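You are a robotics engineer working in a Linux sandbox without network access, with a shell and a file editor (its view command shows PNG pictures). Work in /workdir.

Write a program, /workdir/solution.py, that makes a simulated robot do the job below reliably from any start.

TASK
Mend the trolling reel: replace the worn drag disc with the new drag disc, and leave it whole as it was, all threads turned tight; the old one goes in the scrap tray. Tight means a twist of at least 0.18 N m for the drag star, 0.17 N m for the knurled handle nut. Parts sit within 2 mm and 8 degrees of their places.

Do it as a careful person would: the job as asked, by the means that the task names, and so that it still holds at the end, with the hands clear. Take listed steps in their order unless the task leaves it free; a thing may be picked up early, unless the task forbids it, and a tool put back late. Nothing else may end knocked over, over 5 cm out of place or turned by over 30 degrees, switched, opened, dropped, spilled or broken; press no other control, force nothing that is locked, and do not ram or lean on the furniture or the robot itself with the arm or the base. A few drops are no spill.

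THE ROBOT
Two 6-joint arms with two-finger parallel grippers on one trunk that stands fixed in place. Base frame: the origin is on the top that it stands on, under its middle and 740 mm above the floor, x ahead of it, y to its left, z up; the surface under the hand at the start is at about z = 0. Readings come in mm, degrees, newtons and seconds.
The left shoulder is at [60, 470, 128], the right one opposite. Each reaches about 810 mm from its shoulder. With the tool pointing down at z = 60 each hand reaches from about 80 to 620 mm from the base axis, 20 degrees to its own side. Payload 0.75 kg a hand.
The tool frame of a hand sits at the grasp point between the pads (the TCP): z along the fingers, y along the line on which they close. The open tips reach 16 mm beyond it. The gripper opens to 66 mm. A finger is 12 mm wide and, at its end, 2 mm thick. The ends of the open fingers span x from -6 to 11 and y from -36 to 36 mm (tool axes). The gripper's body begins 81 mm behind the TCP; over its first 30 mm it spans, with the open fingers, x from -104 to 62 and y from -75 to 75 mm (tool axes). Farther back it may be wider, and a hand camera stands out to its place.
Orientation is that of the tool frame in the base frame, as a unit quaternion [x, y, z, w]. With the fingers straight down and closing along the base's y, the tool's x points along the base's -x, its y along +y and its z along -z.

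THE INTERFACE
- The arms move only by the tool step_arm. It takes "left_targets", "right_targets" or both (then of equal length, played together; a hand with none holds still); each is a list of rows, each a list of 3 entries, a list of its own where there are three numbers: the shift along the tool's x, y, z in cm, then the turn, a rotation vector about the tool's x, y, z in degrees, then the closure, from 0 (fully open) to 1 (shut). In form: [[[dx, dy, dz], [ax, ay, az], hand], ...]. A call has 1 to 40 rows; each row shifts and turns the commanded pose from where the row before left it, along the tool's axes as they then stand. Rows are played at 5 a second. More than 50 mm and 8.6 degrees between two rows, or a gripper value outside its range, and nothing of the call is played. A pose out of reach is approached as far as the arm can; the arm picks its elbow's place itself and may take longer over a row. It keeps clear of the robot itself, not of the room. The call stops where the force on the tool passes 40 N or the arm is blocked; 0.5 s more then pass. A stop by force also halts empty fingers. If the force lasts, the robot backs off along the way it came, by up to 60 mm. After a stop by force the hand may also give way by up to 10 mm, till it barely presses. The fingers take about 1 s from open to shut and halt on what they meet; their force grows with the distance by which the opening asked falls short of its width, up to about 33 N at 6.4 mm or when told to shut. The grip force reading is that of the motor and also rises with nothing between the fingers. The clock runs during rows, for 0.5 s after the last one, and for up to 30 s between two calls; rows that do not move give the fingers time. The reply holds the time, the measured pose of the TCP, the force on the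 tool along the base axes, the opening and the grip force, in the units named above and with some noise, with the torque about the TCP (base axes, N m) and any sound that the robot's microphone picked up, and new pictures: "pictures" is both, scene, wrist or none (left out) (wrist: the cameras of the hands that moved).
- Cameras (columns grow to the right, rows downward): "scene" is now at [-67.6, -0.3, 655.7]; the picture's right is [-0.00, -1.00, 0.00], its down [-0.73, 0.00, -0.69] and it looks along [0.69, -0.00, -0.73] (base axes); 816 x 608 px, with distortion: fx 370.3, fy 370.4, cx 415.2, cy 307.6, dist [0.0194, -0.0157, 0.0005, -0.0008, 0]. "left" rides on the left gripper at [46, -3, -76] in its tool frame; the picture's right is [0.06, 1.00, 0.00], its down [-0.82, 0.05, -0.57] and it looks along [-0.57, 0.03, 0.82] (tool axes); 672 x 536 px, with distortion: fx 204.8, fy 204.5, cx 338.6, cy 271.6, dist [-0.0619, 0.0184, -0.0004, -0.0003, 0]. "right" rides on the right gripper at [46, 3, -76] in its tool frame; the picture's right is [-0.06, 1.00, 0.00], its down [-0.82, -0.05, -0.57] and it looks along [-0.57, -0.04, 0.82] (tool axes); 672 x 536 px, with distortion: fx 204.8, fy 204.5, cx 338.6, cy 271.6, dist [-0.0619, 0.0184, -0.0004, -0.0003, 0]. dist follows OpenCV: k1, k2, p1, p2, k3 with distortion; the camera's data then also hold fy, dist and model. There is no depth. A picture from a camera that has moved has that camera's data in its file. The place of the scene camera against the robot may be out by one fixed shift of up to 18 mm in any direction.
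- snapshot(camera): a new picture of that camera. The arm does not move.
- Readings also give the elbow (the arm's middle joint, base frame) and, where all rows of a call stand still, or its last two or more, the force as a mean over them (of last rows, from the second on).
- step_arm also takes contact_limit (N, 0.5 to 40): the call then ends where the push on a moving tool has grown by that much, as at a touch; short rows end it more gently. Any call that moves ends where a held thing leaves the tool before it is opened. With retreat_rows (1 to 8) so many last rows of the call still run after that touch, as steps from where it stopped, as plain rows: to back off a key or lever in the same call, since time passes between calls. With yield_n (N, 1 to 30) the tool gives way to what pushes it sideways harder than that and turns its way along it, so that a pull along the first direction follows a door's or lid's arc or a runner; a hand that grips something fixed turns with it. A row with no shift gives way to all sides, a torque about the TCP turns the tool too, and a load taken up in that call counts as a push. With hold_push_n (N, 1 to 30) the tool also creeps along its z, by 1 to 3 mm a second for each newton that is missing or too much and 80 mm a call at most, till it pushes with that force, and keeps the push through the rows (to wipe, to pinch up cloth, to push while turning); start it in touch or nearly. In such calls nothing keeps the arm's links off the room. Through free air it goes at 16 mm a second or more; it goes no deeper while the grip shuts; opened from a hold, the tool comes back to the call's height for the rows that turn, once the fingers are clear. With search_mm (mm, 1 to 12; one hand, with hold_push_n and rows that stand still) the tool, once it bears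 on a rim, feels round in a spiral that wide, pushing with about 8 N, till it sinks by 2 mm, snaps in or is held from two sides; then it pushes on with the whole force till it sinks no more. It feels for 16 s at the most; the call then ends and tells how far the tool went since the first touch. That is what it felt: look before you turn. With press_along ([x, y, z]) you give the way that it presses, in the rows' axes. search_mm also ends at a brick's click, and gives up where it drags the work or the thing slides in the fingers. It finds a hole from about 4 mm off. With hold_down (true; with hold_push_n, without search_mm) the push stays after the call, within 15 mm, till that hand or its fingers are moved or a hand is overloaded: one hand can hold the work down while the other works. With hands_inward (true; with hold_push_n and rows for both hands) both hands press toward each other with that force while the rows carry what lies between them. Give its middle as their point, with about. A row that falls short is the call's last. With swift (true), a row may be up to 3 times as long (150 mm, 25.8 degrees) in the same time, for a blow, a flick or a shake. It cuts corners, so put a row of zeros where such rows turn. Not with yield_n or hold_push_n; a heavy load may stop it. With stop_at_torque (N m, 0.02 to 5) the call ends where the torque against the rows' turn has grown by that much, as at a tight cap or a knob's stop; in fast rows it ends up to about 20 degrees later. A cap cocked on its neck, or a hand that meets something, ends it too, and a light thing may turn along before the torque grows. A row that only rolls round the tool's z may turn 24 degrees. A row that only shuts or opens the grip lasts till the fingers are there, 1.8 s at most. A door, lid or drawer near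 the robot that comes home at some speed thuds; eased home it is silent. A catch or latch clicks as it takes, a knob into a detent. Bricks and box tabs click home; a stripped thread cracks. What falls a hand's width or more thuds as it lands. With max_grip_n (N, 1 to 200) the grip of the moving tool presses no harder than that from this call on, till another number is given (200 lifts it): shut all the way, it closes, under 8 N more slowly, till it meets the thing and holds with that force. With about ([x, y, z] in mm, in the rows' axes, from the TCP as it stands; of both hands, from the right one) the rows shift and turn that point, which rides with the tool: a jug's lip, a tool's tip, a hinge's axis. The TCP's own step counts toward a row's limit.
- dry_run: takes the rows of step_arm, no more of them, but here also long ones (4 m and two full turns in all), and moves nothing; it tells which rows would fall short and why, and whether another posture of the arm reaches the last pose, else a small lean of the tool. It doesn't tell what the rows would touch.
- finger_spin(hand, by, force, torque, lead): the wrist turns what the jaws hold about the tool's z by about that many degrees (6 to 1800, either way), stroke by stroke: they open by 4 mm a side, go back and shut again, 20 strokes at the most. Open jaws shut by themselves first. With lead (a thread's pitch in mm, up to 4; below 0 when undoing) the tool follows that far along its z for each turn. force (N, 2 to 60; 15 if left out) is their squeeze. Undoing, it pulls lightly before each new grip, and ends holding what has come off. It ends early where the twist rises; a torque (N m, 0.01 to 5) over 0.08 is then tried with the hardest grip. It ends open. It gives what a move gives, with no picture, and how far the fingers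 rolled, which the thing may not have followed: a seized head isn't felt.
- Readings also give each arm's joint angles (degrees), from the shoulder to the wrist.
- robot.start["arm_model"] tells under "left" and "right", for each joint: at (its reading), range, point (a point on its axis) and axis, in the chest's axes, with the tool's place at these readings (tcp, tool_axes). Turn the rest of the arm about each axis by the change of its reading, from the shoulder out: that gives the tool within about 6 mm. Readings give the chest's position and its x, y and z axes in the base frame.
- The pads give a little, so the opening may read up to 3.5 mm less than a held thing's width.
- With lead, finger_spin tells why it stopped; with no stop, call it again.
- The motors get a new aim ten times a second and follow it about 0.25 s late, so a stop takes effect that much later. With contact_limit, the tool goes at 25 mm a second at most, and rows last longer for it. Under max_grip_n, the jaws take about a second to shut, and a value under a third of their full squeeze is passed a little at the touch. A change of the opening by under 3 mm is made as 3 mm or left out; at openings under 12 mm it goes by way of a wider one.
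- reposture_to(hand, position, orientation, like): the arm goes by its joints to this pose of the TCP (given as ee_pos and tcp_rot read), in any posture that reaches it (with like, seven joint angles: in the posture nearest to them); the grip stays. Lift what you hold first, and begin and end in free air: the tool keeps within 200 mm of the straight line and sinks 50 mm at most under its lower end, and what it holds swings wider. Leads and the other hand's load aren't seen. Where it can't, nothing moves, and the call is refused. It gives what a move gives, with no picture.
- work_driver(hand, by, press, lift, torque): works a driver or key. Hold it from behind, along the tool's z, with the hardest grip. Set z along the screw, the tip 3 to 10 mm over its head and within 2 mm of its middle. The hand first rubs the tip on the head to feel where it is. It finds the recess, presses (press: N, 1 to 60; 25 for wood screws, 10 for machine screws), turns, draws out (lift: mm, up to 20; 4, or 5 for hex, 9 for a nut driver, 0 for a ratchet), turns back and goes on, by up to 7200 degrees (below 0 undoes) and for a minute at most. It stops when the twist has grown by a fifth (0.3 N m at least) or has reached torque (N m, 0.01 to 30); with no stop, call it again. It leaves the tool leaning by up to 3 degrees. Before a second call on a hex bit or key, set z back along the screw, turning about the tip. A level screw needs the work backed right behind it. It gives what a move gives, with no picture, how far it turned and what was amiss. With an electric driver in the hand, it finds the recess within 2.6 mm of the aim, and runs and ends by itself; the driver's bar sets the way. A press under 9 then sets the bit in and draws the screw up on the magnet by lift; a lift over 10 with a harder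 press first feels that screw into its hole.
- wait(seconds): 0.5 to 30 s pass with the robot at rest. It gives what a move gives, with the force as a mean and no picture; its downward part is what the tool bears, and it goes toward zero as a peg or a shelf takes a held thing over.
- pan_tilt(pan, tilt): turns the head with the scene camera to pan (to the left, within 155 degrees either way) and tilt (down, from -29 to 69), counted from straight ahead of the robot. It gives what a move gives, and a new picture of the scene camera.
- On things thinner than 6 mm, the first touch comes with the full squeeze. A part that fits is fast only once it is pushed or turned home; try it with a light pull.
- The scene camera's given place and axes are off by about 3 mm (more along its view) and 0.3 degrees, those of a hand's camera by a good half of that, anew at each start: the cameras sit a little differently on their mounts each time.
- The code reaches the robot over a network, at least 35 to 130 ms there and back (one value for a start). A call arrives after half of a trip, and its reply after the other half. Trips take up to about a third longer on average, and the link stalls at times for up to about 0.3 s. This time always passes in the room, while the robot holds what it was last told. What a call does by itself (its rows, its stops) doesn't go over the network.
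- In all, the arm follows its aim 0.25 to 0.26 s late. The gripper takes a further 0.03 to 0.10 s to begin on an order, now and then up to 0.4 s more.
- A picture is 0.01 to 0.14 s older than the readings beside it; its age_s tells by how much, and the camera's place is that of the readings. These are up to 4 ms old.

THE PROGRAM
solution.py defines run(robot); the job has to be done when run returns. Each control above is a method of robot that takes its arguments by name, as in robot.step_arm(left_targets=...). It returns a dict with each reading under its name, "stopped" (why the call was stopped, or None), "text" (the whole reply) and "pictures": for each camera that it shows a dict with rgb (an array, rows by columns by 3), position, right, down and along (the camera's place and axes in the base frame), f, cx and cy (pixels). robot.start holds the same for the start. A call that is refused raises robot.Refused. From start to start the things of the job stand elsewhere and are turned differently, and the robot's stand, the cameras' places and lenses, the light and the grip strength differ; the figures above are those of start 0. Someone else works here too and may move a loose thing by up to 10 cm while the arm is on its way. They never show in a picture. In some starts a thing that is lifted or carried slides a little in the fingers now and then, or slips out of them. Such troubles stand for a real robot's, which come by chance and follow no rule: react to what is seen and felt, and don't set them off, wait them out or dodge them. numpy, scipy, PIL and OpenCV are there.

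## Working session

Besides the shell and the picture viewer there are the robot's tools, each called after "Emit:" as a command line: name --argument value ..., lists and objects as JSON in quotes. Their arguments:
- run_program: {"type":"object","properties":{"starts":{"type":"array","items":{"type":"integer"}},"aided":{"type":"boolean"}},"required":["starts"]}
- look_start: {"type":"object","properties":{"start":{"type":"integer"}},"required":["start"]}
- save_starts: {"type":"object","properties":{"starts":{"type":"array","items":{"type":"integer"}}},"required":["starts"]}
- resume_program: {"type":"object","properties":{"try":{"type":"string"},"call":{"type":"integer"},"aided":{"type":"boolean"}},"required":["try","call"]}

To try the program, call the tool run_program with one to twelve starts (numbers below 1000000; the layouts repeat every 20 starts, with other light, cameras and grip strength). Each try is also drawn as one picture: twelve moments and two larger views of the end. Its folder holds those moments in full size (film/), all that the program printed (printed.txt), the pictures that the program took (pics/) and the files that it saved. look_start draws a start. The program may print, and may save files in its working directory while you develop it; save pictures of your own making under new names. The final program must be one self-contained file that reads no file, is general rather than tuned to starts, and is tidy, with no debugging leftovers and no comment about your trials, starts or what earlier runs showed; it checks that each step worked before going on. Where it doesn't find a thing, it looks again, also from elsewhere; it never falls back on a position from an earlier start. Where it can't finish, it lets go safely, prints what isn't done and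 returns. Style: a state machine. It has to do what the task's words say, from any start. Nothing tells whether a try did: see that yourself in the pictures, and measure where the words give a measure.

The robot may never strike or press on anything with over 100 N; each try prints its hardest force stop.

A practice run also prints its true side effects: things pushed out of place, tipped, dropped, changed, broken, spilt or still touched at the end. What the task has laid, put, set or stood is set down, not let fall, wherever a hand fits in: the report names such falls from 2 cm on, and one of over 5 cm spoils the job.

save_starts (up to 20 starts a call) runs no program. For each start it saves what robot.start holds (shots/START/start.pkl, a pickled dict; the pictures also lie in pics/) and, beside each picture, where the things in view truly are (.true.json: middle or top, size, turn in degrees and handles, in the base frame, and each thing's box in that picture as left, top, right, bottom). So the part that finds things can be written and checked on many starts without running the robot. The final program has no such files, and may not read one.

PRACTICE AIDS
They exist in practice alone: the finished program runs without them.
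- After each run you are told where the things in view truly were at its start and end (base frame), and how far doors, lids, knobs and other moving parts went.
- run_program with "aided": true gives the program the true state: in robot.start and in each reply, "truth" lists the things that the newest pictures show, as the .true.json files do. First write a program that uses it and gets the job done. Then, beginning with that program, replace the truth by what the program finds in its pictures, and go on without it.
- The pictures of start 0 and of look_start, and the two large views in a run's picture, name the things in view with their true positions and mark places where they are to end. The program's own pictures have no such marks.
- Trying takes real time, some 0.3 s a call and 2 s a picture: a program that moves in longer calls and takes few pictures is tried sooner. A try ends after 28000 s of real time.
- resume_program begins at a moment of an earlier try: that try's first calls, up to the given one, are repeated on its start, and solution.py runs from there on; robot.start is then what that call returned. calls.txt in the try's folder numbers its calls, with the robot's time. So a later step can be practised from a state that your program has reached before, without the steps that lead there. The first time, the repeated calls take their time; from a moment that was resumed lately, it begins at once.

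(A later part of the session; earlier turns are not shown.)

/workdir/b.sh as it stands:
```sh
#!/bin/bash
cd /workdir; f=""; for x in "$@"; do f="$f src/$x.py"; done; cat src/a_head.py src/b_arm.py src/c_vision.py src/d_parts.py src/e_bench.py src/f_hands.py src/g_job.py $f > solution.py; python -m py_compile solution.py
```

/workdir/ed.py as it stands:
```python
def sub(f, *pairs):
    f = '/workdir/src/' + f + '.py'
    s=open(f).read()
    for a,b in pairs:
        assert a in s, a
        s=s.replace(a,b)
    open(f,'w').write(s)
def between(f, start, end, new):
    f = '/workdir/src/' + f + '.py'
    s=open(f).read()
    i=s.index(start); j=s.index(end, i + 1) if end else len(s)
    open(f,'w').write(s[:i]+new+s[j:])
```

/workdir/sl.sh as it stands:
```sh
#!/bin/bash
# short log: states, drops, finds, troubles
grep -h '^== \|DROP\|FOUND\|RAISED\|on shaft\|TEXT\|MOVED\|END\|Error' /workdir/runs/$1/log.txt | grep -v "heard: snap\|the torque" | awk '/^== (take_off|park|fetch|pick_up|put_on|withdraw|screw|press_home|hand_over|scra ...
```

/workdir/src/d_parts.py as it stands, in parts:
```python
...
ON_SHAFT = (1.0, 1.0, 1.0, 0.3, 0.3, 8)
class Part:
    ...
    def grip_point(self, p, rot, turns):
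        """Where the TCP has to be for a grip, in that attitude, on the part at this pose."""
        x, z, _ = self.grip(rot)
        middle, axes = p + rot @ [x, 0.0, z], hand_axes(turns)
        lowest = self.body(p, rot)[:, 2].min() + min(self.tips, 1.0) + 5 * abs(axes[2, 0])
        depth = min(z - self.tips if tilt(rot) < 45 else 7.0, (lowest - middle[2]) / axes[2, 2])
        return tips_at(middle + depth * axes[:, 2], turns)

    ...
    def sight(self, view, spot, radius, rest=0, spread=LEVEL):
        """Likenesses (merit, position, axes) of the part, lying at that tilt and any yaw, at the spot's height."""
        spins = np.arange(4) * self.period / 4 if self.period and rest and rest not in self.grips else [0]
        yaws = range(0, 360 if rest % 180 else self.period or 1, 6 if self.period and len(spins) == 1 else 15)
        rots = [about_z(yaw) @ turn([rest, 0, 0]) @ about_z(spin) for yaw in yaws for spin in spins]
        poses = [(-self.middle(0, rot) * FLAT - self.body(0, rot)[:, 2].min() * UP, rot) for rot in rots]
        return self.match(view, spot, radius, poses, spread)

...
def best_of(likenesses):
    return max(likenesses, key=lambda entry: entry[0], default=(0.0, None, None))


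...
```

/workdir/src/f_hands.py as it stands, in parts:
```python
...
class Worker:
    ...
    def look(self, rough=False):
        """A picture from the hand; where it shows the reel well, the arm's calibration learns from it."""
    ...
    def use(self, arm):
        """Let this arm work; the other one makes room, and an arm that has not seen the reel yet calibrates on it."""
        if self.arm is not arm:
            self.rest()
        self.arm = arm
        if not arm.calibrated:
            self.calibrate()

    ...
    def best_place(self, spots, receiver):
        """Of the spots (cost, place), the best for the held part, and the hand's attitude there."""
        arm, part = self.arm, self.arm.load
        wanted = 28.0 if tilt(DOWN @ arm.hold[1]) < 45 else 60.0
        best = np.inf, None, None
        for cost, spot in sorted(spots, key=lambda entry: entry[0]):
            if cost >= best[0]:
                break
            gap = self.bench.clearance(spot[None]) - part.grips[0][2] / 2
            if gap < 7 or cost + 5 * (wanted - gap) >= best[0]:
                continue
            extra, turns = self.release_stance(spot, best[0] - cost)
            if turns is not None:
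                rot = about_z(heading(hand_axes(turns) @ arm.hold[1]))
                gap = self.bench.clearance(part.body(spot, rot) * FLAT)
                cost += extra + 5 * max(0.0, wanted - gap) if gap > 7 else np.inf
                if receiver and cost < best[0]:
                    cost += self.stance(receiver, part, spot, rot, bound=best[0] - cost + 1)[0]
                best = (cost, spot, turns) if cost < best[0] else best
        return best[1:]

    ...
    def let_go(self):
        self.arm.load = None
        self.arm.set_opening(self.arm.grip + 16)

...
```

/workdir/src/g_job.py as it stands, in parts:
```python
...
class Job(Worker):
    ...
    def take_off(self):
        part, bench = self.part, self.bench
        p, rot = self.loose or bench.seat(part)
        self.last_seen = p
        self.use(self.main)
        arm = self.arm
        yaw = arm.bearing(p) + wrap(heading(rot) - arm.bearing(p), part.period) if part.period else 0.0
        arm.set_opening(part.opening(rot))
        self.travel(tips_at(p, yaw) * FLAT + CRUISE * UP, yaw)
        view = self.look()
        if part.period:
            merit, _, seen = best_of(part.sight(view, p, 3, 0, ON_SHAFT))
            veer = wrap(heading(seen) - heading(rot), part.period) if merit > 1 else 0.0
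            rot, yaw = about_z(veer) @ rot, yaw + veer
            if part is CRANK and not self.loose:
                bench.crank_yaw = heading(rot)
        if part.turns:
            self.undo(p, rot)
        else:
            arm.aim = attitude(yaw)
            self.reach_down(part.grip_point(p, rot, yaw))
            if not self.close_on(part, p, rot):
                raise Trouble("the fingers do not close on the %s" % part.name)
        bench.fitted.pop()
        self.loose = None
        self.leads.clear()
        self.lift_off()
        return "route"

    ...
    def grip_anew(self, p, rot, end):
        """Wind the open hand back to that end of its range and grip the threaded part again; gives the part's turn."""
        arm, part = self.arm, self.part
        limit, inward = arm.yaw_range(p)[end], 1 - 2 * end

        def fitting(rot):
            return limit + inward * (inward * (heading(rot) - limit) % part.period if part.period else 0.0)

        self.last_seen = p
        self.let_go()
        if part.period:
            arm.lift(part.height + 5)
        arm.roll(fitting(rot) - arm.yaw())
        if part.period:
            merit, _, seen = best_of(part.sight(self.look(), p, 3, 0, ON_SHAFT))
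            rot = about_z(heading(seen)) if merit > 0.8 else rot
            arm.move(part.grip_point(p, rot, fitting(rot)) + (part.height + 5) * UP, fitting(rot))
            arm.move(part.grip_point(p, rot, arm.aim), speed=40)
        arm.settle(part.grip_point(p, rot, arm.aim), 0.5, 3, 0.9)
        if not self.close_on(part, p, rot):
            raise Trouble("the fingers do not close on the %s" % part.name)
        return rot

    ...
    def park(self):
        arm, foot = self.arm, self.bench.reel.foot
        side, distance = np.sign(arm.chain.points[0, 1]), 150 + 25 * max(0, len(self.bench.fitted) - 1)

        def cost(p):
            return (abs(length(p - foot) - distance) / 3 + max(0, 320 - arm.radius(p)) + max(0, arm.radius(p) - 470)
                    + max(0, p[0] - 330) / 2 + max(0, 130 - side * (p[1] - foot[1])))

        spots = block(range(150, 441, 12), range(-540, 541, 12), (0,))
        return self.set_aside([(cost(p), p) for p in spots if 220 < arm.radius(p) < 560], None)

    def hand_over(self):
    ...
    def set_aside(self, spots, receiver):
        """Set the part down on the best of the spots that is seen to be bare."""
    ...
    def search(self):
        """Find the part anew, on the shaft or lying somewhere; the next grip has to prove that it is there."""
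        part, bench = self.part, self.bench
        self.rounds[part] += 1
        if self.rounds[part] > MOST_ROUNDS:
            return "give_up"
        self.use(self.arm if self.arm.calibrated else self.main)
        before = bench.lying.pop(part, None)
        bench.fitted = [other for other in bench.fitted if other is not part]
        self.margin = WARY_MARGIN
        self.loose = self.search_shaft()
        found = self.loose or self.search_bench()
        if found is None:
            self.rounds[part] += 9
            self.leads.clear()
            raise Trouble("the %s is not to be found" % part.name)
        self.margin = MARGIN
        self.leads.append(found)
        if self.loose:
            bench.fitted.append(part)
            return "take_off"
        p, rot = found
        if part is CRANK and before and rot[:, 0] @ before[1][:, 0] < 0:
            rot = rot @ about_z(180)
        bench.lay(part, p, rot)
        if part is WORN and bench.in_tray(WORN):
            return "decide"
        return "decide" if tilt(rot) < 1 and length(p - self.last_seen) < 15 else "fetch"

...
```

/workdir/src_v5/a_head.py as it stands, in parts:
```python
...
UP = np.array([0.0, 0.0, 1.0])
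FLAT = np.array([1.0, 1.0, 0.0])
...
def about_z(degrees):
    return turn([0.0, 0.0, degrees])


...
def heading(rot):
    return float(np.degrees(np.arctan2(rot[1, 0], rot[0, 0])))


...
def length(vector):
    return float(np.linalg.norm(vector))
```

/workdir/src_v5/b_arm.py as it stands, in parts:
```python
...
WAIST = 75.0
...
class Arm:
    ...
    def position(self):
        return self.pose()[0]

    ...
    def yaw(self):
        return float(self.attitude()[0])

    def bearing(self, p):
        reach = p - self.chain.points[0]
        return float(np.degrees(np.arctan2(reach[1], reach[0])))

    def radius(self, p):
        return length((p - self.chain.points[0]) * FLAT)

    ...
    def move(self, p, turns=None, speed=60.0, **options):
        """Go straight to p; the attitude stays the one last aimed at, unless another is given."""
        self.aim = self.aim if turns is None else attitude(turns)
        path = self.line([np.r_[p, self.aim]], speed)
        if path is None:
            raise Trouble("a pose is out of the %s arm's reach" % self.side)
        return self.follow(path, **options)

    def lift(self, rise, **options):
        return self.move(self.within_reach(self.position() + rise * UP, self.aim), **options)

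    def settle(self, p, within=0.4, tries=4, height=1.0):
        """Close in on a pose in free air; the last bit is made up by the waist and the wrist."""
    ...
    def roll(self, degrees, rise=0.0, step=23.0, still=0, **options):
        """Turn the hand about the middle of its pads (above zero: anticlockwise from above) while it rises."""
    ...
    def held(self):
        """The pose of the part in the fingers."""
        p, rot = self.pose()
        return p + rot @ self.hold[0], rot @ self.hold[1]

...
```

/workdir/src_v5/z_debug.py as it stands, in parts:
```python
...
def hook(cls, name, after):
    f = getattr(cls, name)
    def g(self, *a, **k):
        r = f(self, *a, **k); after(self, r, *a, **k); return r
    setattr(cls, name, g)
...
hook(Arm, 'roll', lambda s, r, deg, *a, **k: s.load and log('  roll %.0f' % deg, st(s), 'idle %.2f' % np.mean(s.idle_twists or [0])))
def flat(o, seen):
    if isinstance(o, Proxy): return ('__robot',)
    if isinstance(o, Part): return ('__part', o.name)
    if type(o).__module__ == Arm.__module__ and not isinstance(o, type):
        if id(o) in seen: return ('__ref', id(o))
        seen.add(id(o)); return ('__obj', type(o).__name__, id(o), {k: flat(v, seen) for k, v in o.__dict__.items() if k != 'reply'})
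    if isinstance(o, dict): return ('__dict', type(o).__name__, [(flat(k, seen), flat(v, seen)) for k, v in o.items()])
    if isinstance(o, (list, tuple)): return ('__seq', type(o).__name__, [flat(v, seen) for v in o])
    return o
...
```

```bash
cd /workdir; cat > e14.py <<'EOF'
from ed import *
between('g_job', '''        self.last_seen = p
        self.let_go()
        if part.period:''', '''        arm.settle(part.grip_point(p, rot, arm.aim), 0.5, 3, 0.9)''', '''        self.last_seen = p
        self.let_go()
        rise = part.height + 5 if part.period else 6.0
        arm.lift(rise)
        arm.roll(fitting(rot) - arm.yaw())
        if part.period:
            merit, _, seen = best_of(part.sight(self.look(), p, 3, 0, ON_SHAFT))
            rot = about_z(heading(seen)) if merit > 0.8 else rot
            arm.move(part.grip_point(p, rot, fitting(rot)) + rise * UP, fitting(rot))
        arm.move(part.grip_point(p, rot, arm.aim), speed=40)
''')
sub('g_job',
 ('''        return self.set_aside([(cost(p), p) for p in spots if 220 < arm.radius(p) < 560], None)
''', '''        spots = [p for p in spots if 220 < arm.radius(p) < 560 and abs(arm.bearing(p)) < WAIST - 6]
        return self.set_aside([(cost(p), p) for p in spots if length((p - self.last_seen) * FLAT) > 25], arm)
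'''),
 ('''        self.use(self.arm if self.arm.calibrated else self.main)
        before = bench.lying.pop(part, None)
''', '''        before = bench.lying.pop(part, None) or self.arm.hold and self.arm.held()
        self.use(self.arm if self.arm.calibrated else self.main)
'''))
sub('f_hands', ("if receiver and cost < best[0]:", "if cost < best[0]:"))
sub('z_debug', ('''def flat(o, seen):''', '''hook(Arm, 'settle', lambda s, r, p, *a, **k: length(s.position() - p) > 2 and log('    UNSETTLED', s.position() - p, st(s)))
hook(Arm, 'step', lambda s, r, *a, **k: length(s.force) > 28 and STATE != 'press_home' and log('    FORCE', s.robot.n, st(s)))
def flat(o, seen):'''))
EOF
python e14.py && ./b.sh z_debug; sed -i 's/\\|MOVED/\\|UNSETTLED\\|FORCE\\|MOVED/' sl.sh; cat t2.py | head -50
```

```text
# offline: parking / hand-over plans for all layouts, nominal calibration
import pickle, time, sys, numpy as np
from sh import lib
L = lib(); globals().update(L); np.set_printoptions(precision=0, suppress=True)
class R: pass
for k in map(int, sys.argv[1:] or range(20)):
    r = R(); r.start = pickle.load(open(f'shots/{k}/start.pkl', 'rb'))
    T = {t['name']: t for t in r.start.get('truth') or []}
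    if not T:
        import json, glob
        for f in glob.glob(f'shots/{k}/pics/*.true.json'):
            d = json.load(open(f)); d = d if isinstance(d, list) else d.get('things', d)
            T.update({t['name']: t for t in d})
    job = Job(r); c = lambda n: np.r_[T[n].get('centre', T[n].get('top'))[:2], 0.]
    job.bench = b = Bench(Reel(c('knurled handle nut'), 0), [a.chain.points[0] for a in job.arms])
    job.main, job.helper = job.arms; job.arm = a = job.main
    b.lay(NEW, c('new drag disc') + 16 * UP, np.eye(3)); b.lay(TRAY, c('scrap tray'), about_z(T['scrap tray']['yaw']))
    b.leaflet = find_leaflet(View(r.start['pictures']['scene']))
    out = []; t0 = time.time()
    def hold(a, part):
        a.load, a.grip, a.hold = part, part.grips[0][2], (np.array([3, 0, 16 + part.tips]), DOWN); job.arm = a; job.part = part
    def fake(spots, receiver):
        spot, turns = job.best_place(spots, receiver)
        if spot is None: out.append('NONE'); return
        b.lay(job.part, spot, about_z(turns[0]))
        out.append('%s%s' % (spot[:2], turns if abs(turns[1:]).max() > 1 else '') + (' ->%s' % job.stance(receiver, job.part, spot, np.eye(3))[1] if receiver else ' r%.0f' % job.arm.radius(spot)))
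    job.set_aside = fake
    for part in ABOVE_THE_DISC[::-1]:
        b.fitted.pop(); hold(a, part); job.park()
    b.fitted.pop(); hold(a, WORN); out.append('\n     worn')
    if job.scrapper() is not a: job.hand_over(); b.lying.pop(WORN, None); hold(job.helper, WORN)
    out.append('scrap %s %s' % (job.arm.side, job.release_stance(c('scrap tray') + 4 * UP, np.inf, 4)[1]))
    s1, s2 = (job.stance(x, NEW, *b.lying[NEW]) for x in job.arms); out.append('new %.0f %s | %.0f %s' % (*s1, *s2))
    if s2[0] + 150 < s1[0]: del b.lying[NEW]; hold(job.helper, NEW); job.hand_over()
    print(k, c('knurled handle nut')[:2], '%.1fs' % (time.time() - t0), *out)
```

```bash
cd /workdir; sed -i 's/    job.set_aside = fake/    job.set_aside = fake; job.last_seen = b.reel.foot/' t2.py; python t2.py 2>&1 | sed 's/  */ /g' | cut -c1-260
```

```text
0 [300. 200.] 2.4s [378. 492.] ->[0. 0. 0.] [378. 432.] ->[0. 0. 0.] [366. 360.] ->[0. 0. 0.] [426. 336.] ->[0. 0. 0.] [294. 348.] ->[0. 0. 0.] [330. 540.] ->[0. 0. 0.] [234. 324.] ->[0. 0. 0.] 
 worn [200. -20.] ->[0. 0. 0.] scrap right [-20. 0. 0.] new 0 [0. 0. 0.] | 0 [0. 0. 0.]
1 [250. 50.] 5.6s [342. 324.] ->[0. 0. 0.] [318. 276.] ->[0. 0. 0.] [330. 204.] ->[0. 0. 0.] [258. 216.] ->[0. 0. 0.] [210. 204.] ->[0. 0. 0.] [414. 192.] ->[0. 0. 0.] [186. 156.] ->[15. 0. 0.] 
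 worn [ 280. -100.][-80. 0. -15.] ->[0. 0. 0.] scrap right [40. 0. 0.] new 158 [-120. 0. -15.] | 0 [0. 0. 0.] [ 280. -100.] ->[-15. 0. -15.]
2 [200. 100.] 2.8s [354. 348.] ->[0. 0. 0.] [330. 300.] ->[0. 0. 0.] [366. 228.] ->[0. 0. 0.] [306. 240.] ->[0. 0. 0.] [246. 252.] ->[0. 0. 0.] [162. 240.] ->[0. 0. 0.] [366. 408.] ->[0. 0. 0.] 
 worn [210. -50.] ->[0. 0. 0.] scrap right [0. 0. 0.] new 114 [15. 0. 15.] | 110 [ 0. 0. 15.]
3 [300. 200.] 2.7s [378. 492.] ->[0. 0. 0.] [378. 432.] ->[0. 0. 0.] [366. 360.] ->[0. 0. 0.] [354. 540.] ->[0. 0. 0.] [294. 348.] ->[0. 0. 0.] [426. 540.] ->[0. 0. 0.] [234. 324.] ->[0. 0. 0.] 
 worn [200. -20.] ->[0. 0. 0.] scrap right [20. 0. 0.] new 0 [0. 0. 0.] | 34 [-60. 0. 0.]
4 [300. 150.] 6.4s [378. 504.] ->[0. 0. 0.] [330. 300.] ->[0. 0. 0.] [330. 396.] ->[0. 0. 0.] [330. 468.] ->[0. 0. 0.] [270. 360.] ->[0. 0. 0.] [210. 276.] ->[0. 0. 0.] [162. 216.] ->[-15. 0. 0.] 
 worn [200. -20.] ->[0. 0. 0.] scrap right [-20. 0. 0.] new 19 [-75. 0. 0.] | 19 [-75. 0. 0.]
5 [250. 100.] 10.4s [378. 432.] ->[0. 0. 0.] [282. 252.] ->[0. 0. 0.] [282. 324.] ->[0. 0. 0.] [330. 384.] ->[30. 0. 0.] [186. 228.] ->[15. 0. 0.] [378. 504.] ->[0. 0. 0.] [186. 288.] ->[0. 0. 0.] 
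 worn [210. -40.] ->[-15. 0. 0.] scrap right [-20. 0. 0.] new 110 [ 0. 0. -15.] | 0 [0. 0. 0.]
6 [300. 150.] 2.6s [378. 444.] ->[0. 0. 0.] [366. 384.] ->[0. 0. 0.] [330. 300.] ->[0. 0. 0.] [390. 324.] ->[0. 0. 0.] [258. 300.] ->[0. 0. 0.] [378. 516.] ->[0. 0. 0.] [210. 264.] ->[0. 0. 0.] 
 worn [200. 0.] ->[0. 0. 0.] scrap right [-20. 0. 0.] new 0 [0. 0. 0.] | 0 [0. 0. 0.]
7 [300. 200.] 2.5s [378. 492.] ->[0. 0. 0.] [378. 432.] ->[0. 0. 0.] [366. 360.] ->[0. 0. 0.] [354. 540.] ->[0. 0. 0.] [294. 348.] ->[0. 0. 0.] [426. 540.] ->[0. 0. 0.] [234. 324.] ->[0. 0. 0.] 
 worn [200. -20.] ->[0. 0. 0.] scrap right [-20. 0. 0.] new 0 [0. 0. 0.] | 44 [-75. 0. 0.]
8 [300. 150.] 3.3s [354. 444.] ->[0. 0. 0.] [366. 384.] ->[0. 0. 0.] [330. 300.] ->[0. 0. 0.] [390. 336.] ->[-75. 0. 0.] [258. 300.] ->[0. 0. 0.] [186. 276.] ->[0. 0. 0.] [402. 276.] ->[-75. 0. 0.] 
 worn [300. 0.] ->[0. 0. 0.] scrap right [20. 0. 0.] new 0 [0. 0. 0.] | 0 [0. 0. 0.]
9 [300. 150.] 1.8s [378. 444.] ->[0. 0. 0.] [366. 384.] ->[0. 0. 0.] [330. 300.] ->[0. 0. 0.] [390. 324.] ->[0. 0. 0.] [438. 300.] ->[0. 0. 0.] [246. 276.] ->[0. 0. 0.] [270. 348.] ->[0. 0. 0.] 
 worn [200. -10.] ->[0. 0. 0.] scrap right [-0. 0. 0.] new 0 [0. 0. 0.] | 0 [0. 0. 0.]
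10 [300. 150.] 2.3s [378. 444.] ->[0. 0. 0.] [366. 384.] ->[0. 0. 0.] [330. 300.] ->[0. 0. 0.] [390. 324.] ->[0. 0. 0.] [258. 300.] ->[0. 0. 0.] [378. 516.] ->[0. 0. 0.] [210. 264.] ->[0. 0. 0.] 
 worn [200. -20.] ->[0. 0. 0.] scrap right [-20. 0. 0.] new 0 [0. 0. 0.] | 0 [0. 0. 0.]
11 [250. 100.] 2.2s [366. 372.] ->[0. 0. 0.] [342. 324.] ->[0. 0. 0.] [282. 252.] ->[0. 0. 0.] [354. 264.] ->[0. 0. 0.] [390. 240.] ->[0. 0. 0.] [198. 228.] ->[0. 0. 0.] [342. 216.] ->[-75. 0. 0.] 
 worn [240. -50.] ->[0. 0. 0.] scrap right [59. 0. 0.] new 110 [ 0. 0. 15.] | 0 [0. 0. 0.]
12 [300. 150.] 2.1s [378. 444.] ->[0. 0. 0.] [366. 384.] ->[0. 0. 0.] [330. 300.] ->[0. 0. 0.] [390. 324.] ->[0. 0. 0.] [438. 300.] ->[0. 0. 0.] [246. 276.] ->[0. 0. 0.] [270. 348.] ->[0. 0. 0.] 
 worn [300. 0.] ->[0. 0. 0.] scrap right [20. 0. 0.] new 0 [0. 0. 0.] | 0 [0. 0. 0.]
13 [300. 150.] 2.4s [378. 444.] ->[0. 0. 0.] [366. 384.] ->[0. 0. 0.] [330. 300.] ->[0. 0. 0.] [390. 324.] ->[0. 0. 0.] [426. 288.] ->[-15. 0. 0.] [246. 276.] ->[0. 0. 0.] [270. 348.] ->[0. 0. 0.] 
 worn [200. -20.] ->[0. 0. 0.] scrap right [20. 0. 0.] new 0 [0. 0. 0.] | 0 [0. 0. 0.]
14 [300. 100.] 2.3s [366. 384.] ->[0. 0. 0.] [342. 324.] ->[0. 0. 0.] [330. 252.] ->[0. 0. 0.] [402. 264.] ->[0. 0. 0.] [258. 252.] ->[0. 0. 0.] [186. 228.] ->[0. 0. 0.] [378. 444.] ->[0. 0. 0.] 
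 worn [200. -20.] ->[-15. 0. 0.] scrap right [-40. 0. 0.] new 121 [-45. 0. -15.] | 0 [0. 0. 0.]
15 [300. 150.] 5.2s [378. 516.] ->[0. 0. 0.] [330. 300.] ->[0. 0. 0.] [330. 396.] ->[0. 0. 0.] [330. 468.] ->[0. 0. 0.] [270. 360.] ->[0. 0. 0.] [210. 276.] ->[0. 0. 0.] [162. 216.] ->[-15. 0. 0.] 
 worn [200. -20.] ->[0. 0. 0.] scrap right [20. 0. 0.] new 50 [-150. 0. 0.] | 58 [-75. 0. 0.]
16 [250. 150.] 3.2s [378. 420.] ->[0. 0. 0.] [342. 324.] ->[0. 0. 0.] [378. 492.] ->[0. 0. 0.] [342. 384.] ->[0. 0. 0.] [330. 444.] ->[0. 0. 0.] [222. 300.] ->[0. 0. 0.] [342. 264.] ->[-75. 0. 0.] 
 worn [200. -20.] ->[0. 0. 0.] scrap right [-0. 0. 0.] new 0 [0. 0. 0.] | 0 [0. 0. 0.]
17 [250. 100.] 1.9s [366. 372.] ->[0. 0. 0.] [342. 324.] ->[0. 0. 0.] [282. 252.] ->[0. 0. 0.] [354. 264.] ->[0. 0. 0.] [390. 240.] ->[0. 0. 0.] [198. 228.] ->[0. 0. 0.] [342. 216.] ->[-75. 0. 0.] 
 worn [200. -20.] ->[0. 0. 0.] scrap right [60. 0. 0.] new 22 [60. 0. 0.] | 0 [0. 0. 0.]
18 [300. 100.] 2.1s [366. 384.] ->[0. 0. 0.] [342. 324.] ->[0. 0. 0.] [330. 252.] ->[0. 0. 0.] [402. 264.] ->[0. 0. 0.] [258. 252.] ->[0. 0. 0.] [186. 228.] ->[0. 0. 0.] [438. 216.] ->[30. 0. 0.] 
 worn [200. -20.] ->[-15. 0. 0.] scrap right [-0. 0. 0.] new 4 [-15. 0. 0.] | 4 [-15. 0. 0.]
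19 [300. 50.] 2.1s [354. 348.] ->[0. 0. 0.] [330. 300.] ->[0. 0. 0.] [270. 228.] ->[0. 0. 0.] [342. 240.] ->[0. 0. 0.] [198. 192.] ->[0. 0. 0.] [390. 204.] ->[0. 0. 0.] [318. 180.] ->[0. 0. 0.] 
 worn [210. -50.] ->[-45. 0. 0.] scrap right [20. 0. 0.] new 153 [-75. 0. -27.] | 0 [0. 0. 0.] [210. -50.] ->[-45. 0. 0.]
```

Emit:
run_program --starts '[205,204,215,201,219,216,211,217,202,203,200,218]' --aided true

```text
start 205: the program ran to its end; ended at 1065 s after 740 calls; force stops 0; side effects: none; picture: runs/042_start205/film.png
truly, at the start (base frame, mm): new drag disc middle [327.0, -56.0, 19.0], turned -87.0 degrees; drag spring stack middle [250.0, 100.0, 118.0], turned -90.0 degrees; crank handle middle [250.0, 100.0, 160.0], turned -90.0 degrees; gear cover middle [250.0, 100.0, 99.0], turned -90.0 degrees; drag star middle [250.0, 100.0, 138.0], turned -90.0 degrees; knurled handle nut middle [250.0, 100.0, 160.0], turned -90.0 degrees; scrap tray top [248.0, -180.0, 4.0], turned -109.0 degrees; white stand middle [327.0, -56.0, 8.0], turned -87.0 degrees; scrap tray middle [248.0, -180.0, 11.0], turned -109.0 degrees; leaflet middle [514.0, 128.0, 133.0], turned -81.0 degrees
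truly, at the end (base frame, mm): drag spring stack middle [250.0, 100.0, 118.0], turned -90.0 degrees; crank handle middle [250.0, 100.0, 160.0], turned -90.0 degrees; gear cover middle [250.0, 100.0, 99.0], turned -90.0 degrees; drag star middle [250.0, 100.0, 138.0], turned -26.0 degrees; knurled handle nut middle [250.0, 100.0, 160.0], turned -28.0 degrees; worn drag disc middle [248.0, -177.0, 7.0], turned -110.0 degrees; scrap tray top [248.0, -180.0, 4.0], turned -109.0 degrees; scrap tray middle [248.0, -180.0, 11.0], turned -109.0 degrees; leaflet middle [514.0, 128.0, 133.0], turned -81.0 degrees
The new drag disc is fitted, the threads are tight and the worn disc lies in the scrap tray.

start 204: the program ran to its end; ended at 1019 s after 711 calls; force stops 0; side effects: none; picture: runs/042_start204/film.png
truly, at the start (base frame, mm): new drag disc middle [356.0, -13.0, 19.0], turned -66.0 degrees; drag spring stack middle [300.0, 150.0, 118.0], turned -90.0 degrees; crank handle middle [300.0, 150.0, 160.0], turned -90.0 degrees; gear cover middle [300.0, 150.0, 99.0], turned -90.0 degrees; drag star middle [300.0, 150.0, 138.0], turned -90.0 degrees; knurled handle nut middle [300.0, 150.0, 160.0], turned -90.0 degrees; scrap tray top [367.0, -166.0, 4.0], turned -61.0 degrees; leaflet middle [535.0, 182.0, 133.0], turned -90.0 degrees; white stand middle [356.0, -13.0, 8.0], turned -66.0 degrees; scrap tray middle [367.0, -166.0, 11.0], turned -61.0 degrees
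truly, at the end (base frame, mm): drag spring stack middle [300.0, 150.0, 118.0], turned -61.0 degrees; crank handle middle [300.0, 150.0, 160.0], turned -91.0 degrees; gear cover middle [300.0, 150.0, 99.0], turned -91.0 degrees; drag star middle [300.0, 150.0, 138.0], turned -16.0 degrees; knurled handle nut middle [300.0, 150.0, 160.0], turned -33.0 degrees; worn drag disc middle [370.0, -164.0, 7.0], turned -110.0 degrees; scrap tray top [367.0, -166.0, 4.0], turned -61.0 degrees; scrap tray middle [367.0, -166.0, 11.0], turned -61.0 degrees; leaflet middle [535.0, 182.0, 133.0], turned -90.0 degrees
The new drag disc is fitted, the threads are tight and the worn disc lies in the scrap tray.

start 215: the program ran to its end; ended at 1114 s after 789 calls; force stops 0; side effects: none; picture: runs/042_start215/film.png
truly, at the start (base frame, mm): new drag disc middle [277.0, 30.0, 19.0], turned -72.0 degrees; drag spring stack middle [300.0, 150.0, 118.0], turned -90.0 degrees; crank handle middle [300.0, 150.0, 160.0], turned -90.0 degrees; gear cover middle [300.0, 150.0, 99.0], turned -90.0 degrees; drag star middle [300.0, 150.0, 138.0], turned -90.0 degrees; knurled handle nut middle [300.0, 150.0, 160.0], turned -90.0 degrees; scrap tray top [406.0, -125.0, 4.0], turned -115.0 degrees; leaflet middle [586.0, 225.0, 133.0], turned -73.0 degrees; white stand middle [277.0, 30.0, 8.0], turned -72.0 degrees
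truly, at the end (base frame, mm): drag spring stack middle [300.0, 150.0, 118.0], turned -124.0 degrees; crank handle middle [300.0, 150.0, 160.0], turned 90.0 degrees; gear cover middle [300.0, 150.0, 99.0], turned -89.0 degrees; drag star middle [300.0, 150.0, 138.0], turned 44.0 degrees; knurled handle nut middle [300.0, 150.0, 160.0], turned -43.0 degrees; worn drag disc middle [408.0, -124.0, 7.0], turned -70.0 degrees; scrap tray top [406.0, -125.0, 4.0], turned -115.0 degrees; leaflet middle [586.0, 225.0, 133.0], turned -73.0 degrees; scrap tray middle [406.0, -125.0, 11.0], turned -115.0 degrees
The new drag disc is fitted, the threads are tight and the worn disc lies in the scrap tray.

start 201: the program ran to its end; ended at 1080 s after 765 calls; force stops 0; side effects: none; picture: runs/042_start201/film.png
truly, at the start (base frame, mm): new drag disc middle [205.0, -83.0, 19.0], turned -85.0 degrees; drag spring stack middle [250.0, 50.0, 118.0], turned -90.0 degrees; crank handle middle [250.0, 50.0, 160.0], turned -90.0 degrees; gear cover middle [250.0, 50.0, 99.0], turned -90.0 degrees; drag star middle [250.0, 50.0, 138.0], turned -90.0 degrees; knurled handle nut middle [250.0, 50.0, 160.0], turned -90.0 degrees; scrap tray top [196.0, -238.0, 4.0], turned -97.0 degrees; white stand middle [205.0, -83.0, 8.0], turned -85.0 degrees; scrap tray middle [196.0, -238.0, 11.0], turned -97.0 degrees; leaflet middle [593.0, 63.0, 133.0], turned -107.0 degrees
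truly, at the end (base frame, mm): drag spring stack middle [250.0, 50.0, 118.0], turned -91.0 degrees; crank handle middle [250.0, 50.0, 160.0], turned -90.0 degrees; gear cover middle [250.0, 50.0, 99.0], turned -90.0 degrees; drag star middle [250.0, 50.0, 138.0], turned 31.0 degrees; knurled handle nut middle [250.0, 50.0, 160.0], turned -32.0 degrees; worn drag disc middle [199.0, -235.0, 7.0], turned -90.0 degrees; scrap tray top [197.0, -238.0, 4.0], turned -97.0 degrees; scrap tray middle [197.0, -238.0, 11.0], turned -97.0 degrees; reel grease tub middle [670.0, -470.0, 23.0], turned -90.0 degrees
The new drag disc is fitted, the threads are tight and the worn disc lies in the scrap tray.

start 219: the program ran to its end; ended at 1078 s after 773 calls; force stops 0; side effects: none; picture: runs/042_start219/film.png
truly, at the start (base frame, mm): new drag disc middle [244.0, -148.0, 19.0], turned -88.0 degrees; drag spring stack middle [300.0, 50.0, 118.0], turned -90.0 degrees; crank handle middle [300.0, 50.0, 160.0], turned -90.0 degrees; gear cover middle [300.0, 50.0, 99.0], turned -90.0 degrees; drag star middle [300.0, 50.0, 138.0], turned -90.0 degrees; knurled handle nut middle [300.0, 50.0, 160.0], turned -90.0 degrees; scrap tray top [324.0, -261.0, 4.0], turned -114.0 degrees; white stand middle [244.0, -148.0, 8.0], turned -88.0 degrees; scrap tray middle [324.0, -261.0, 11.0], turned -114.0 degrees; leaflet middle [615.0, -48.0, 133.0], turned -87.0 degrees
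truly, at the end (base frame, mm): drag spring stack middle [300.0, 50.0, 118.0], turned -91.0 degrees; crank handle middle [300.0, 50.0, 160.0], turned -90.0 degrees; gear cover middle [300.0, 50.0, 99.0], turned -75.0 degrees; drag star middle [300.0, 50.0, 138.0], turned -23.0 degrees; knurled handle nut middle [300.0, 50.0, 160.0], turned -32.0 degrees; worn drag disc middle [325.0, -259.0, 7.0], turned -70.0 degrees; scrap tray top [324.0, -261.0, 4.0], turned -114.0 degrees; scrap tray middle [324.0, -261.0, 11.0], turned -114.0 degrees; white stand middle [244.0, -148.0, 8.0], turned -88.0 degrees
The new drag disc is fitted, the threads are tight and the worn disc lies in the scrap tray.

start 216: the program ran to its end; ended at 1013 s after 713 calls; force stops 0; side effects: none; picture: runs/042_start216/film.png
truly, at the start (base frame, mm): new drag disc middle [335.0, -20.0, 19.0], turned -120.0 degrees; drag spring stack middle [250.0, 150.0, 118.0], turned -90.0 degrees; crank handle middle [250.0, 150.0, 160.0], turned -90.0 degrees; gear cover middle [250.0, 150.0, 99.0], turned -90.0 degrees; drag star middle [250.0, 150.0, 138.0], turned -90.0 degrees; knurled handle nut middle [250.0, 150.0, 160.0], turned -90.0 degrees; scrap tray top [331.0, -164.0, 4.0], turned -94.0 degrees; leaflet middle [558.0, 119.0, 133.0], turned -85.0 degrees; white stand middle [335.0, -20.0, 8.0], turned -120.0 degrees; scrap tray middle [331.0, -164.0, 11.0], turned -94.0 degrees
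truly, at the end (base frame, mm): drag spring stack middle [250.0, 150.0, 118.0], turned -93.0 degrees; crank handle middle [250.0, 150.0, 160.0], turned -91.0 degrees; gear cover middle [250.0, 150.0, 99.0], turned -90.0 degrees; drag star middle [250.0, 150.0, 138.0], turned -21.0 degrees; knurled handle nut middle [250.0, 150.0, 160.0], turned -36.0 degrees; worn drag disc middle [335.0, -164.0, 7.0], turned -90.0 degrees; scrap tray top [331.0, -164.0, 4.0], turned -94.0 degrees; scrap tray middle [331.0, -164.0, 11.0], turned -94.0 degrees
The new drag disc is fitted, the threads are tight and the worn disc lies in the scrap tray.

start 211: the program ran to its end; ended at 785 s after 529 calls; force stops 0; side effects: none; picture: runs/042_start211/film.png
truly, at the start (base frame, mm): new drag disc middle [187.0, -70.0, 19.0], turned -57.0 degrees; drag spring stack middle [250.0, 100.0, 118.0], turned -90.0 degrees; crank handle middle [250.0, 100.0, 160.0], turned -90.0 degrees; gear cover middle [250.0, 100.0, 99.0], turned -90.0 degrees; drag star middle [250.0, 100.0, 138.0], turned -90.0 degrees; knurled handle nut middle [250.0, 100.0, 160.0], turned -90.0 degrees; scrap tray top [334.0, -64.0, 4.0], turned -72.0 degrees; leaflet middle [562.0, 67.0, 133.0], turned -102.0 degrees; scrap tray middle [334.0, -64.0, 11.0], turned -72.0 degrees; white stand middle [187.0, -70.0, 8.0], turned -57.0 degrees
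truly, at the end (base frame, mm): new drag disc middle [187.0, -70.0, 19.0], turned -57.0 degrees; pressure plate middle [250.0, 100.0, 108.0], turned -90.0 degrees; drag spring stack middle [250.0, 100.0, 118.0], turned -90.0 degrees; spacer sleeve middle [250.0, 100.0, 128.0], turned -90.0 degrees; crank handle middle [321.0, 278.0, 15.0], turned -90.0 degrees; gear cover middle [250.0, 100.0, 99.0], turned -90.0 degrees; drag star middle [414.0, 259.0, 5.0], turned -1.0 degrees; knurled handle nut middle [355.0, 372.0, 8.0], turned -15.0 degrees; scrap tray top [334.0, -64.0, 4.0], turned -72.0 degrees
Stopped, because there is no free place for the drag star. Not done: the new disc is not refitted; the drag star is not refitted; the crank is not refitted; the handle nut is not refitted; the worn disc is not in the scrap tray.

start 217: the program ran to its end; ended at 1031 s after 755 calls; force stops 0; side effects: none; picture: runs/042_start217/film.png
truly, at the start (base frame, mm): new drag disc middle [231.0, -84.0, 19.0], turned -57.0 degrees; drag spring stack middle [250.0, 100.0, 118.0], turned -90.0 degrees; crank handle middle [250.0, 100.0, 160.0], turned -90.0 degrees; gear cover middle [250.0, 100.0, 99.0], turned -90.0 degrees; drag star middle [250.0, 100.0, 138.0], turned -90.0 degrees; knurled handle nut middle [250.0, 100.0, 160.0], turned -90.0 degrees; scrap tray top [348.0, -133.0, 4.0], turned -76.0 degrees; leaflet middle [588.0, 163.0, 133.0], turned -91.0 degrees; white stand middle [231.0, -84.0, 8.0], turned -57.0 degrees
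truly, at the end (base frame, mm): drag spring stack middle [250.0, 100.0, 118.0], turned -106.0 degrees; crank handle middle [250.0, 100.0, 160.0], turned -91.0 degrees; gear cover middle [250.0, 100.0, 99.0], turned -90.0 degrees; drag star middle [250.0, 100.0, 138.0], turned -31.0 degrees; knurled handle nut middle [250.0, 100.0, 160.0], turned -34.0 degrees; worn drag disc middle [350.0, -132.0, 7.0], turned -110.0 degrees; scrap tray top [348.0, -133.0, 4.0], turned -76.0 degrees; scrap tray middle [348.0, -133.0, 11.0], turned -76.0 degrees; leaflet middle [588.0, 163.0, 133.0], turned -91.0 degrees
The new drag disc is fitted, the threads are tight and the worn disc lies in the scrap tray.

start 202: the program ran to its end; ended at 1051 s after 734 calls; force stops 0; side effects: none; picture: runs/042_start202/film.png
truly, at the start (base frame, mm): new drag disc middle [161.0, -95.0, 19.0], turned -74.0 degrees; drag spring stack middle [200.0, 100.0, 118.0], turned -90.0 degrees; spacer sleeve middle [200.0, 100.0, 128.0], turned -90.0 degrees; crank handle middle [200.0, 100.0, 160.0], turned -90.0 degrees; gear cover middle [200.0, 100.0, 99.0], turned -90.0 degrees; drag star middle [200.0, 100.0, 138.0], turned -90.0 degrees; knurled handle nut middle [200.0, 100.0, 160.0], turned -90.0 degrees; scrap tray top [328.0, -52.0, 4.0], turned -64.0 degrees; leaflet middle [568.0, 118.0, 133.0], turned -106.0 degrees; reel grease tub middle [620.0, -420.0, 23.0], turned -90.0 degrees
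truly, at the end (base frame, mm): drag spring stack middle [200.0, 100.0, 118.0], turned -90.0 degrees; crank handle middle [200.0, 100.0, 160.0], turned -90.0 degrees; gear cover middle [200.0, 100.0, 99.0], turned -90.0 degrees; drag star middle [200.0, 100.0, 138.0], turned -35.0 degrees; knurled handle nut middle [200.0, 100.0, 160.0], turned -33.0 degrees; worn drag disc middle [329.0, -54.0, 7.0], turned -90.0 degrees; scrap tray top [328.0, -52.0, 4.0], turned -64.0 degrees; reel grease tub middle [620.0, -420.0, 23.0], turned -90.0 degrees; fishing line spool middle [640.0, 600.0, 43.0], turned -90.0 degrees
The new drag disc is fitted, the threads are tight and the worn disc lies in the scrap tray.

start 203: the program ran to its end; ended at 1129 s after 736 calls; force stops 0; side effects: none; picture: runs/042_start203/film.png
truly, at the start (base frame, mm): new drag disc middle [231.0, 86.0, 19.0], turned -90.0 degrees; drag spring stack middle [300.0, 200.0, 118.0], turned -90.0 degrees; crank handle middle [300.0, 200.0, 160.0], turned -90.0 degrees; gear cover middle [300.0, 200.0, 99.0], turned -90.0 degrees; drag star middle [300.0, 200.0, 138.0], turned -90.0 degrees; knurled handle nut middle [300.0, 200.0, 160.0], turned -90.0 degrees; scrap tray top [318.0, -80.0, 4.0], turned -115.0 degrees; white stand middle [231.0, 86.0, 8.0], turned -90.0 degrees; leaflet middle [561.0, 134.0, 133.0], turned -99.0 degrees
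truly, at the end (base frame, mm): drag spring stack middle [300.0, 200.0, 118.0], turned -90.0 degrees; crank handle middle [300.0, 200.0, 160.0], turned -91.0 degrees; gear cover middle [300.0, 200.0, 99.0], turned -90.0 degrees; drag star middle [300.0, 200.0, 138.0], turned -10.0 degrees; knurled handle nut middle [300.0, 200.0, 160.0], turned 8.0 degrees; worn drag disc middle [317.0, -81.0, 7.0], turned -70.0 degrees; scrap tray top [318.0, -80.0, 4.0], turned -115.0 degrees; leaflet middle [561.0, 134.0, 133.0], turned -99.0 degrees; white stand middle [231.0, 87.0, 8.0], turned -90.0 degrees
The new drag disc is fitted, the threads are tight and the worn disc lies in the scrap tray.

start 200: the program ran to its end; ended at 1062 s after 722 calls; force stops 0; side effects: none; picture: runs/042_start200/film.png
truly, at the start (base frame, mm): new drag disc middle [262.0, 64.0, 19.0], turned -88.0 degrees; drag spring stack middle [300.0, 200.0, 118.0], turned -90.0 degrees; crank handle middle [300.0, 200.0, 160.0], turned -90.0 degrees; gear cover middle [300.0, 200.0, 99.0], turned -90.0 degrees; drag star middle [300.0, 200.0, 138.0], turned -90.0 degrees; knurled handle nut middle [300.0, 200.0, 160.0], turned -90.0 degrees; scrap tray top [372.0, -72.0, 4.0], turned -106.0 degrees; white stand middle [262.0, 64.0, 8.0], turned -88.0 degrees; leaflet middle [613.0, 183.0, 133.0], turned -98.0 degrees
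truly, at the end (base frame, mm): drag spring stack middle [300.0, 200.0, 118.0], turned -90.0 degrees; crank handle middle [300.0, 200.0, 160.0], turned -91.0 degrees; gear cover middle [300.0, 200.0, 99.0], turned -77.0 degrees; drag star middle [300.0, 200.0, 138.0], turned -17.0 degrees; knurled handle nut middle [300.0, 200.0, 160.0], turned -87.0 degrees; worn drag disc middle [373.0, -71.0, 7.0], turned -70.0 degrees; scrap tray top [372.0, -72.0, 4.0], turned -106.0 degrees; leaflet middle [613.0, 183.0, 133.0], turned -98.0 degrees
The new drag disc is fitted, the threads are tight and the worn disc lies in the scrap tray.

start 218: the program ran to its end; ended at 997 s after 731 calls; force stops 0; side effects: none; picture: runs/042_start218/film.png
truly, at the start (base frame, mm): new drag disc middle [278.0, -32.0, 19.0], turned -102.0 degrees; drag spring stack middle [300.0, 100.0, 118.0], turned -90.0 degrees; crank handle middle [300.0, 100.0, 160.0], turned -90.0 degrees; gear cover middle [300.0, 100.0, 99.0], turned -90.0 degrees; drag star middle [300.0, 100.0, 138.0], turned -90.0 degrees; knurled handle nut middle [300.0, 100.0, 160.0], turned -90.0 degrees; scrap tray top [388.0, -68.0, 4.0], turned 97.0 degrees; white stand middle [278.0, -32.0, 8.0], turned -102.0 degrees; leaflet middle [635.0, 95.0, 133.0], turned -110.0 degrees; scrap tray middle [388.0, -68.0, 11.0], turned 97.0 degrees
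truly, at the end (base frame, mm): drag spring stack middle [300.0, 100.0, 118.0], turned -90.0 degrees; crank handle middle [300.0, 100.0, 160.0], turned -91.0 degrees; gear cover middle [300.0, 100.0, 99.0], turned -90.0 degrees; drag star middle [300.0, 100.0, 138.0], turned -20.0 degrees; knurled handle nut middle [300.0, 100.0, 160.0], turned -28.0 degrees; worn drag disc middle [388.0, -66.0, 7.0], turned -89.0 degrees; scrap tray top [388.0, -68.0, 4.0], turned 97.0 degrees
The new drag disc is fitted, the threads are tight and the worn disc lies in the scrap tray.
```

```bash
cd /workdir; cat > an.sh <<'EOF'
#!/bin/bash
# anomalies of a batch
for d in /workdir/runs/$1_start*; do b=$(basename $d); echo "--- $b parks $(grep -c '^== park' $d/log.txt) $(grep END $d/log.txt)"; ./sl.sh $b ${2:-170} | grep -v '^  \.\.\|heard: pop\|== survey\|== inspect\|== finish\|^END' | head -${3:-14}; done
EOF
chmod +x an.sh; ./an.sh 042
```

```text
--- 042_start200 parks 8 END call 722 t 1062.4
--- 042_start201 parks 8 END call 765 t 1080.1
    UNSETTLED [ 0.8 -1.2  1.9] p [339.7 310.6  21.4] lean [-0.7  0.4] yaw 90.9 w 39.9 f [ 1.2 -0.4  2.6] tw -0.00
--- 042_start202 parks 8 END call 734 t 1051.3
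    UNSETTLED [-0.3  1.3 -1.5] p [185.2  94.6 171.8] lean [-0.  -0.1] yaw -231.1 w 39.4 f [ 1.1 -2.5  3. ] tw -0.10
    UNSETTLED [ 0.1 -0.7  2.3] p [187.5  87.3 164.1] lean [ 0.2 -0.3] yaw -90.0 w 33.2 f [ 2.1 -4.9 -1.2] tw 0.14
--- 042_start203 parks 7 END call 736 t 1128.6
    UNSETTLED [ 1.  -0.8  2.5] p [298.4 211.2 159.3] lean [0.2 0.2] yaw -179.2 w 66.0 f [-3.9  4.9 -3.1] tw 0.05
  RAISED Trouble('the handle nut is not where it was') p [377.1 496.8  39.9] lean [-0.3  0.1] yaw 112.3 w 39.8 f [1.5 0.3 4.3] tw 0.10
== search handle nut [left] call 635 t 953
    on shaft #92 None | true [309.4 494 0] yaw -24 tilt 0
  FOUND 0.00 [312.  497.2   0. ] tilt 0 yaw -3 true [309.4 494 0] yaw -24 tilt 0
--- 042_start204 parks 7 END call 711 t 1019.1
    UNSETTLED [0.  0.1 2.4] p [357.9 -26.5  38.9] lean [-0.2  0.2] yaw 75.1 w 52.9 f [-1.3  3.   1.9] tw 0.14
    UNSETTLED [1.6 0.  2.3] p [301.2 136.1 184.4] lean [-0.6  0.1] yaw 105.4 w 55.9 f [-4.6  4.1 -2.1] tw -0.09
--- 042_start205 parks 8 END call 740 t 1064.5
--- 042_start211 parks 21 END call 529 t 784.6
    TEXT 182 ['stopped in row 4 (left hand): the held thing left the tool; the commanded pose is now the measured one']
  RAISED Trouble('the drag star has slipped') p [256.5  98.2 193.2] lean [-0.   0.1] yaw 97.3 w 0.0 f [-2.1  3.2 -0.5] tw -0.03 STOP
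== search drag star [left] call 183 t 289
    on shaft #20 [257.4  94.  137. ] | true [257.4 94 137] yaw 9 tilt 0
    TEXT 201 ['stopped in row 4 (left hand): the held thing left the tool; the commanded pose is now the measured one']
  RAISED Trouble('the drag star has slipped') p [243.3  82.8 156.3] lean [ 0.7 -1.3] yaw -125.9 w 30.3 f [-0.8  3.  -2. ] tw -0.03 STOP
  RAISED Trouble('there is no free place for the drag star') p [328.9 429.1  70.8] lean [0.2 0.1] yaw -125.9 w 29.2 f [ 7.5  0.4 -1.6] tw 0.08
  RAISED Trouble('there is no free place for the drag star') p [401.7 238.1  74. ] lean [0.1 0.2] yaw -126.4 w 29.2 f [-7.5  5.8 -0.9] tw 0.06
  RAISED Trouble('there is no free place for the drag star') p [331.1 429.8  71.4] lean [0.2 0.2] yaw -126.0 w 29.2 f [ 7.8 -0.1 -1.5] tw 0.03
  RAISED Trouble('there is no free place for the drag star') p [398.6 239.1  73.4] lean [0.  0.1] yaw -126.1 w 29.2 f [-7.3  5.6 -0.8] tw 0.07
  RAISED Trouble('there is no free place for the drag star') p [329.1 429.3  71.4] lean [ 0.  -0.1] yaw -126.1 w 29.2 f [ 7.1  0.1 -1.8] tw 0.06
  RAISED Trouble('there is no free place for the drag star') p [411.6 417.5  71.3] lean [-0.1 -0.2] yaw -126.1 w 29.2 f [-0.3 -1.1 -6.2] tw -0.05
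  RAISED Trouble('there is no free place for the drag star') p [401.6 239.4  71.5] lean [-0.   0.4] yaw -126.2 w 29.2 f [-7.   5.8 -0.3] tw 0.08
  RAISED Trouble('there is no free place for the drag star') p [328.3 429.7  71. ] lean [0.3 0. ] yaw -125.6 w 29.2 f [ 7.2 -2.4 -1.6] tw -0.14
--- 042_start215 parks 7 END call 789 t 1113.7
    TEXT 118 ['stopped in row 4 (left hand): the held thing left the tool; the commanded pose is now the measured one']
  RAISED Trouble('the crank has slipped') p [303.3 157.3 192.3] lean [-0.1  0.2] yaw -89.9 w 0.0 f [-2.8  1.9 -0.4] tw -0.05 STOP
== search crank [left] call 119 t 186
    on shaft #13 [304.4 159.  145. ] 0.21 | 0.30 true [304.4 159 145] yaw -91 tilt 0
    UNSETTLED [-1.6 -1.   0.6] p [222.6 287.1  26.6] lean [ 0.1 -0.2] yaw 0.1 w 65.5 f [ 2.3 -0.2  0.6] tw 0.08
    TEXT 571 ['stopped in row 4 (left hand): the held thing left the tool; the commanded pose is now the measured one']
  RAISED Trouble('the drag star has slipped') p [309.9 311.4  51.2] lean [-0.4  0.3] yaw 66.6 w 0.0 f [ 2.6 -1.3  0.7] tw 0.05 STOP
== search drag star [left] call 572 t 780
    on shaft #82 None 0.52 | 0.70 true [305.4 307 0] yaw -23 tilt 0
  FOUND 0.00 [309.9 308.7   0. ] tilt 0 yaw 7 true [307.4 306 0] yaw -23 tilt 0
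  RAISED Trouble('the crank does not go down the shaft') p [305.1 161.2 168.2] lean [-0.2  0.4] yaw 89.8 w 17.8 f [ 0.9 -0.4 10.2] tw 0.07
--- 042_start216 parks 7 END call 713 t 1013.4
    UNSETTLED [ 0.4 -0.4  2. ] p [254.4 153.7 177. ] lean [-0.  0.] yaw -217.3 w 39.5 f [-3.2  5.2 -3.9] tw -0.14
    UNSETTLED [ 0.8 -2.   2. ] p [260.2 150.4 132.5] lean [-0.5 -0.3] yaw -0.2 w 38.5 f [ 2.2 -4.5 -3. ] tw 0.07
--- 042_start217 parks 7 END call 755 t 1030.8
    UNSETTLED [ 0.7 -1.9  1.3] p [237.4 -73.9  33.8] lean [-0.3  0. ] yaw 60.0 w 52.7 f [ 2.8 -8.2  2.3] tw -0.11
    UNSETTLED [-0.1  0.5 -2.3] p [252.7 111.1 176.7] lean [-0.7 -0.3] yaw 0.2 w 36.3 f [-3.8  8.7 -3.9] tw 0.08
  RAISED Trouble('the crank does not go down the shaft') p [250.8 106.2 167.4] lean [ 0.2 -0.3] yaw -89.2 w 18.0 f [ 3.7 -5.8  7.7] tw 0.00
--- 042_start218 parks 7 END call 731 t 997.2
    UNSETTLED [-1.8 -0.9 -0.3] p [390.2 249.6  16.2] lean [0.2 0.4] yaw -0.1 w 38.8 f [-3.7  1.6  3.2] tw -0.06
    UNSETTLED [ 0.2 -0.9  2.7] p [363.7 380.4  26.2] lean [-0.2  0.7] yaw 101.6 w 40.0 f [ 2.3 -1.1 -5. ] tw 0.09
--- 042_start219 parks 7 END call 773 t 1077.6
    UNSETTLED [-0.7 -0.6  2.4] p [242.8 -71.7  22.9] lean [-0.5 -0.6] yaw -20.2 w 52.8 f [ 1.4 -5.7  2.3] tw -0.15
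    UNSETTLED [ 1.3 -0.4  1.9] p [302.3  57.  182.4] lean [-0.4  0.1] yaw 100.3 w 56.0 f [-0.6  0.8 -4.8] tw -0.13
```

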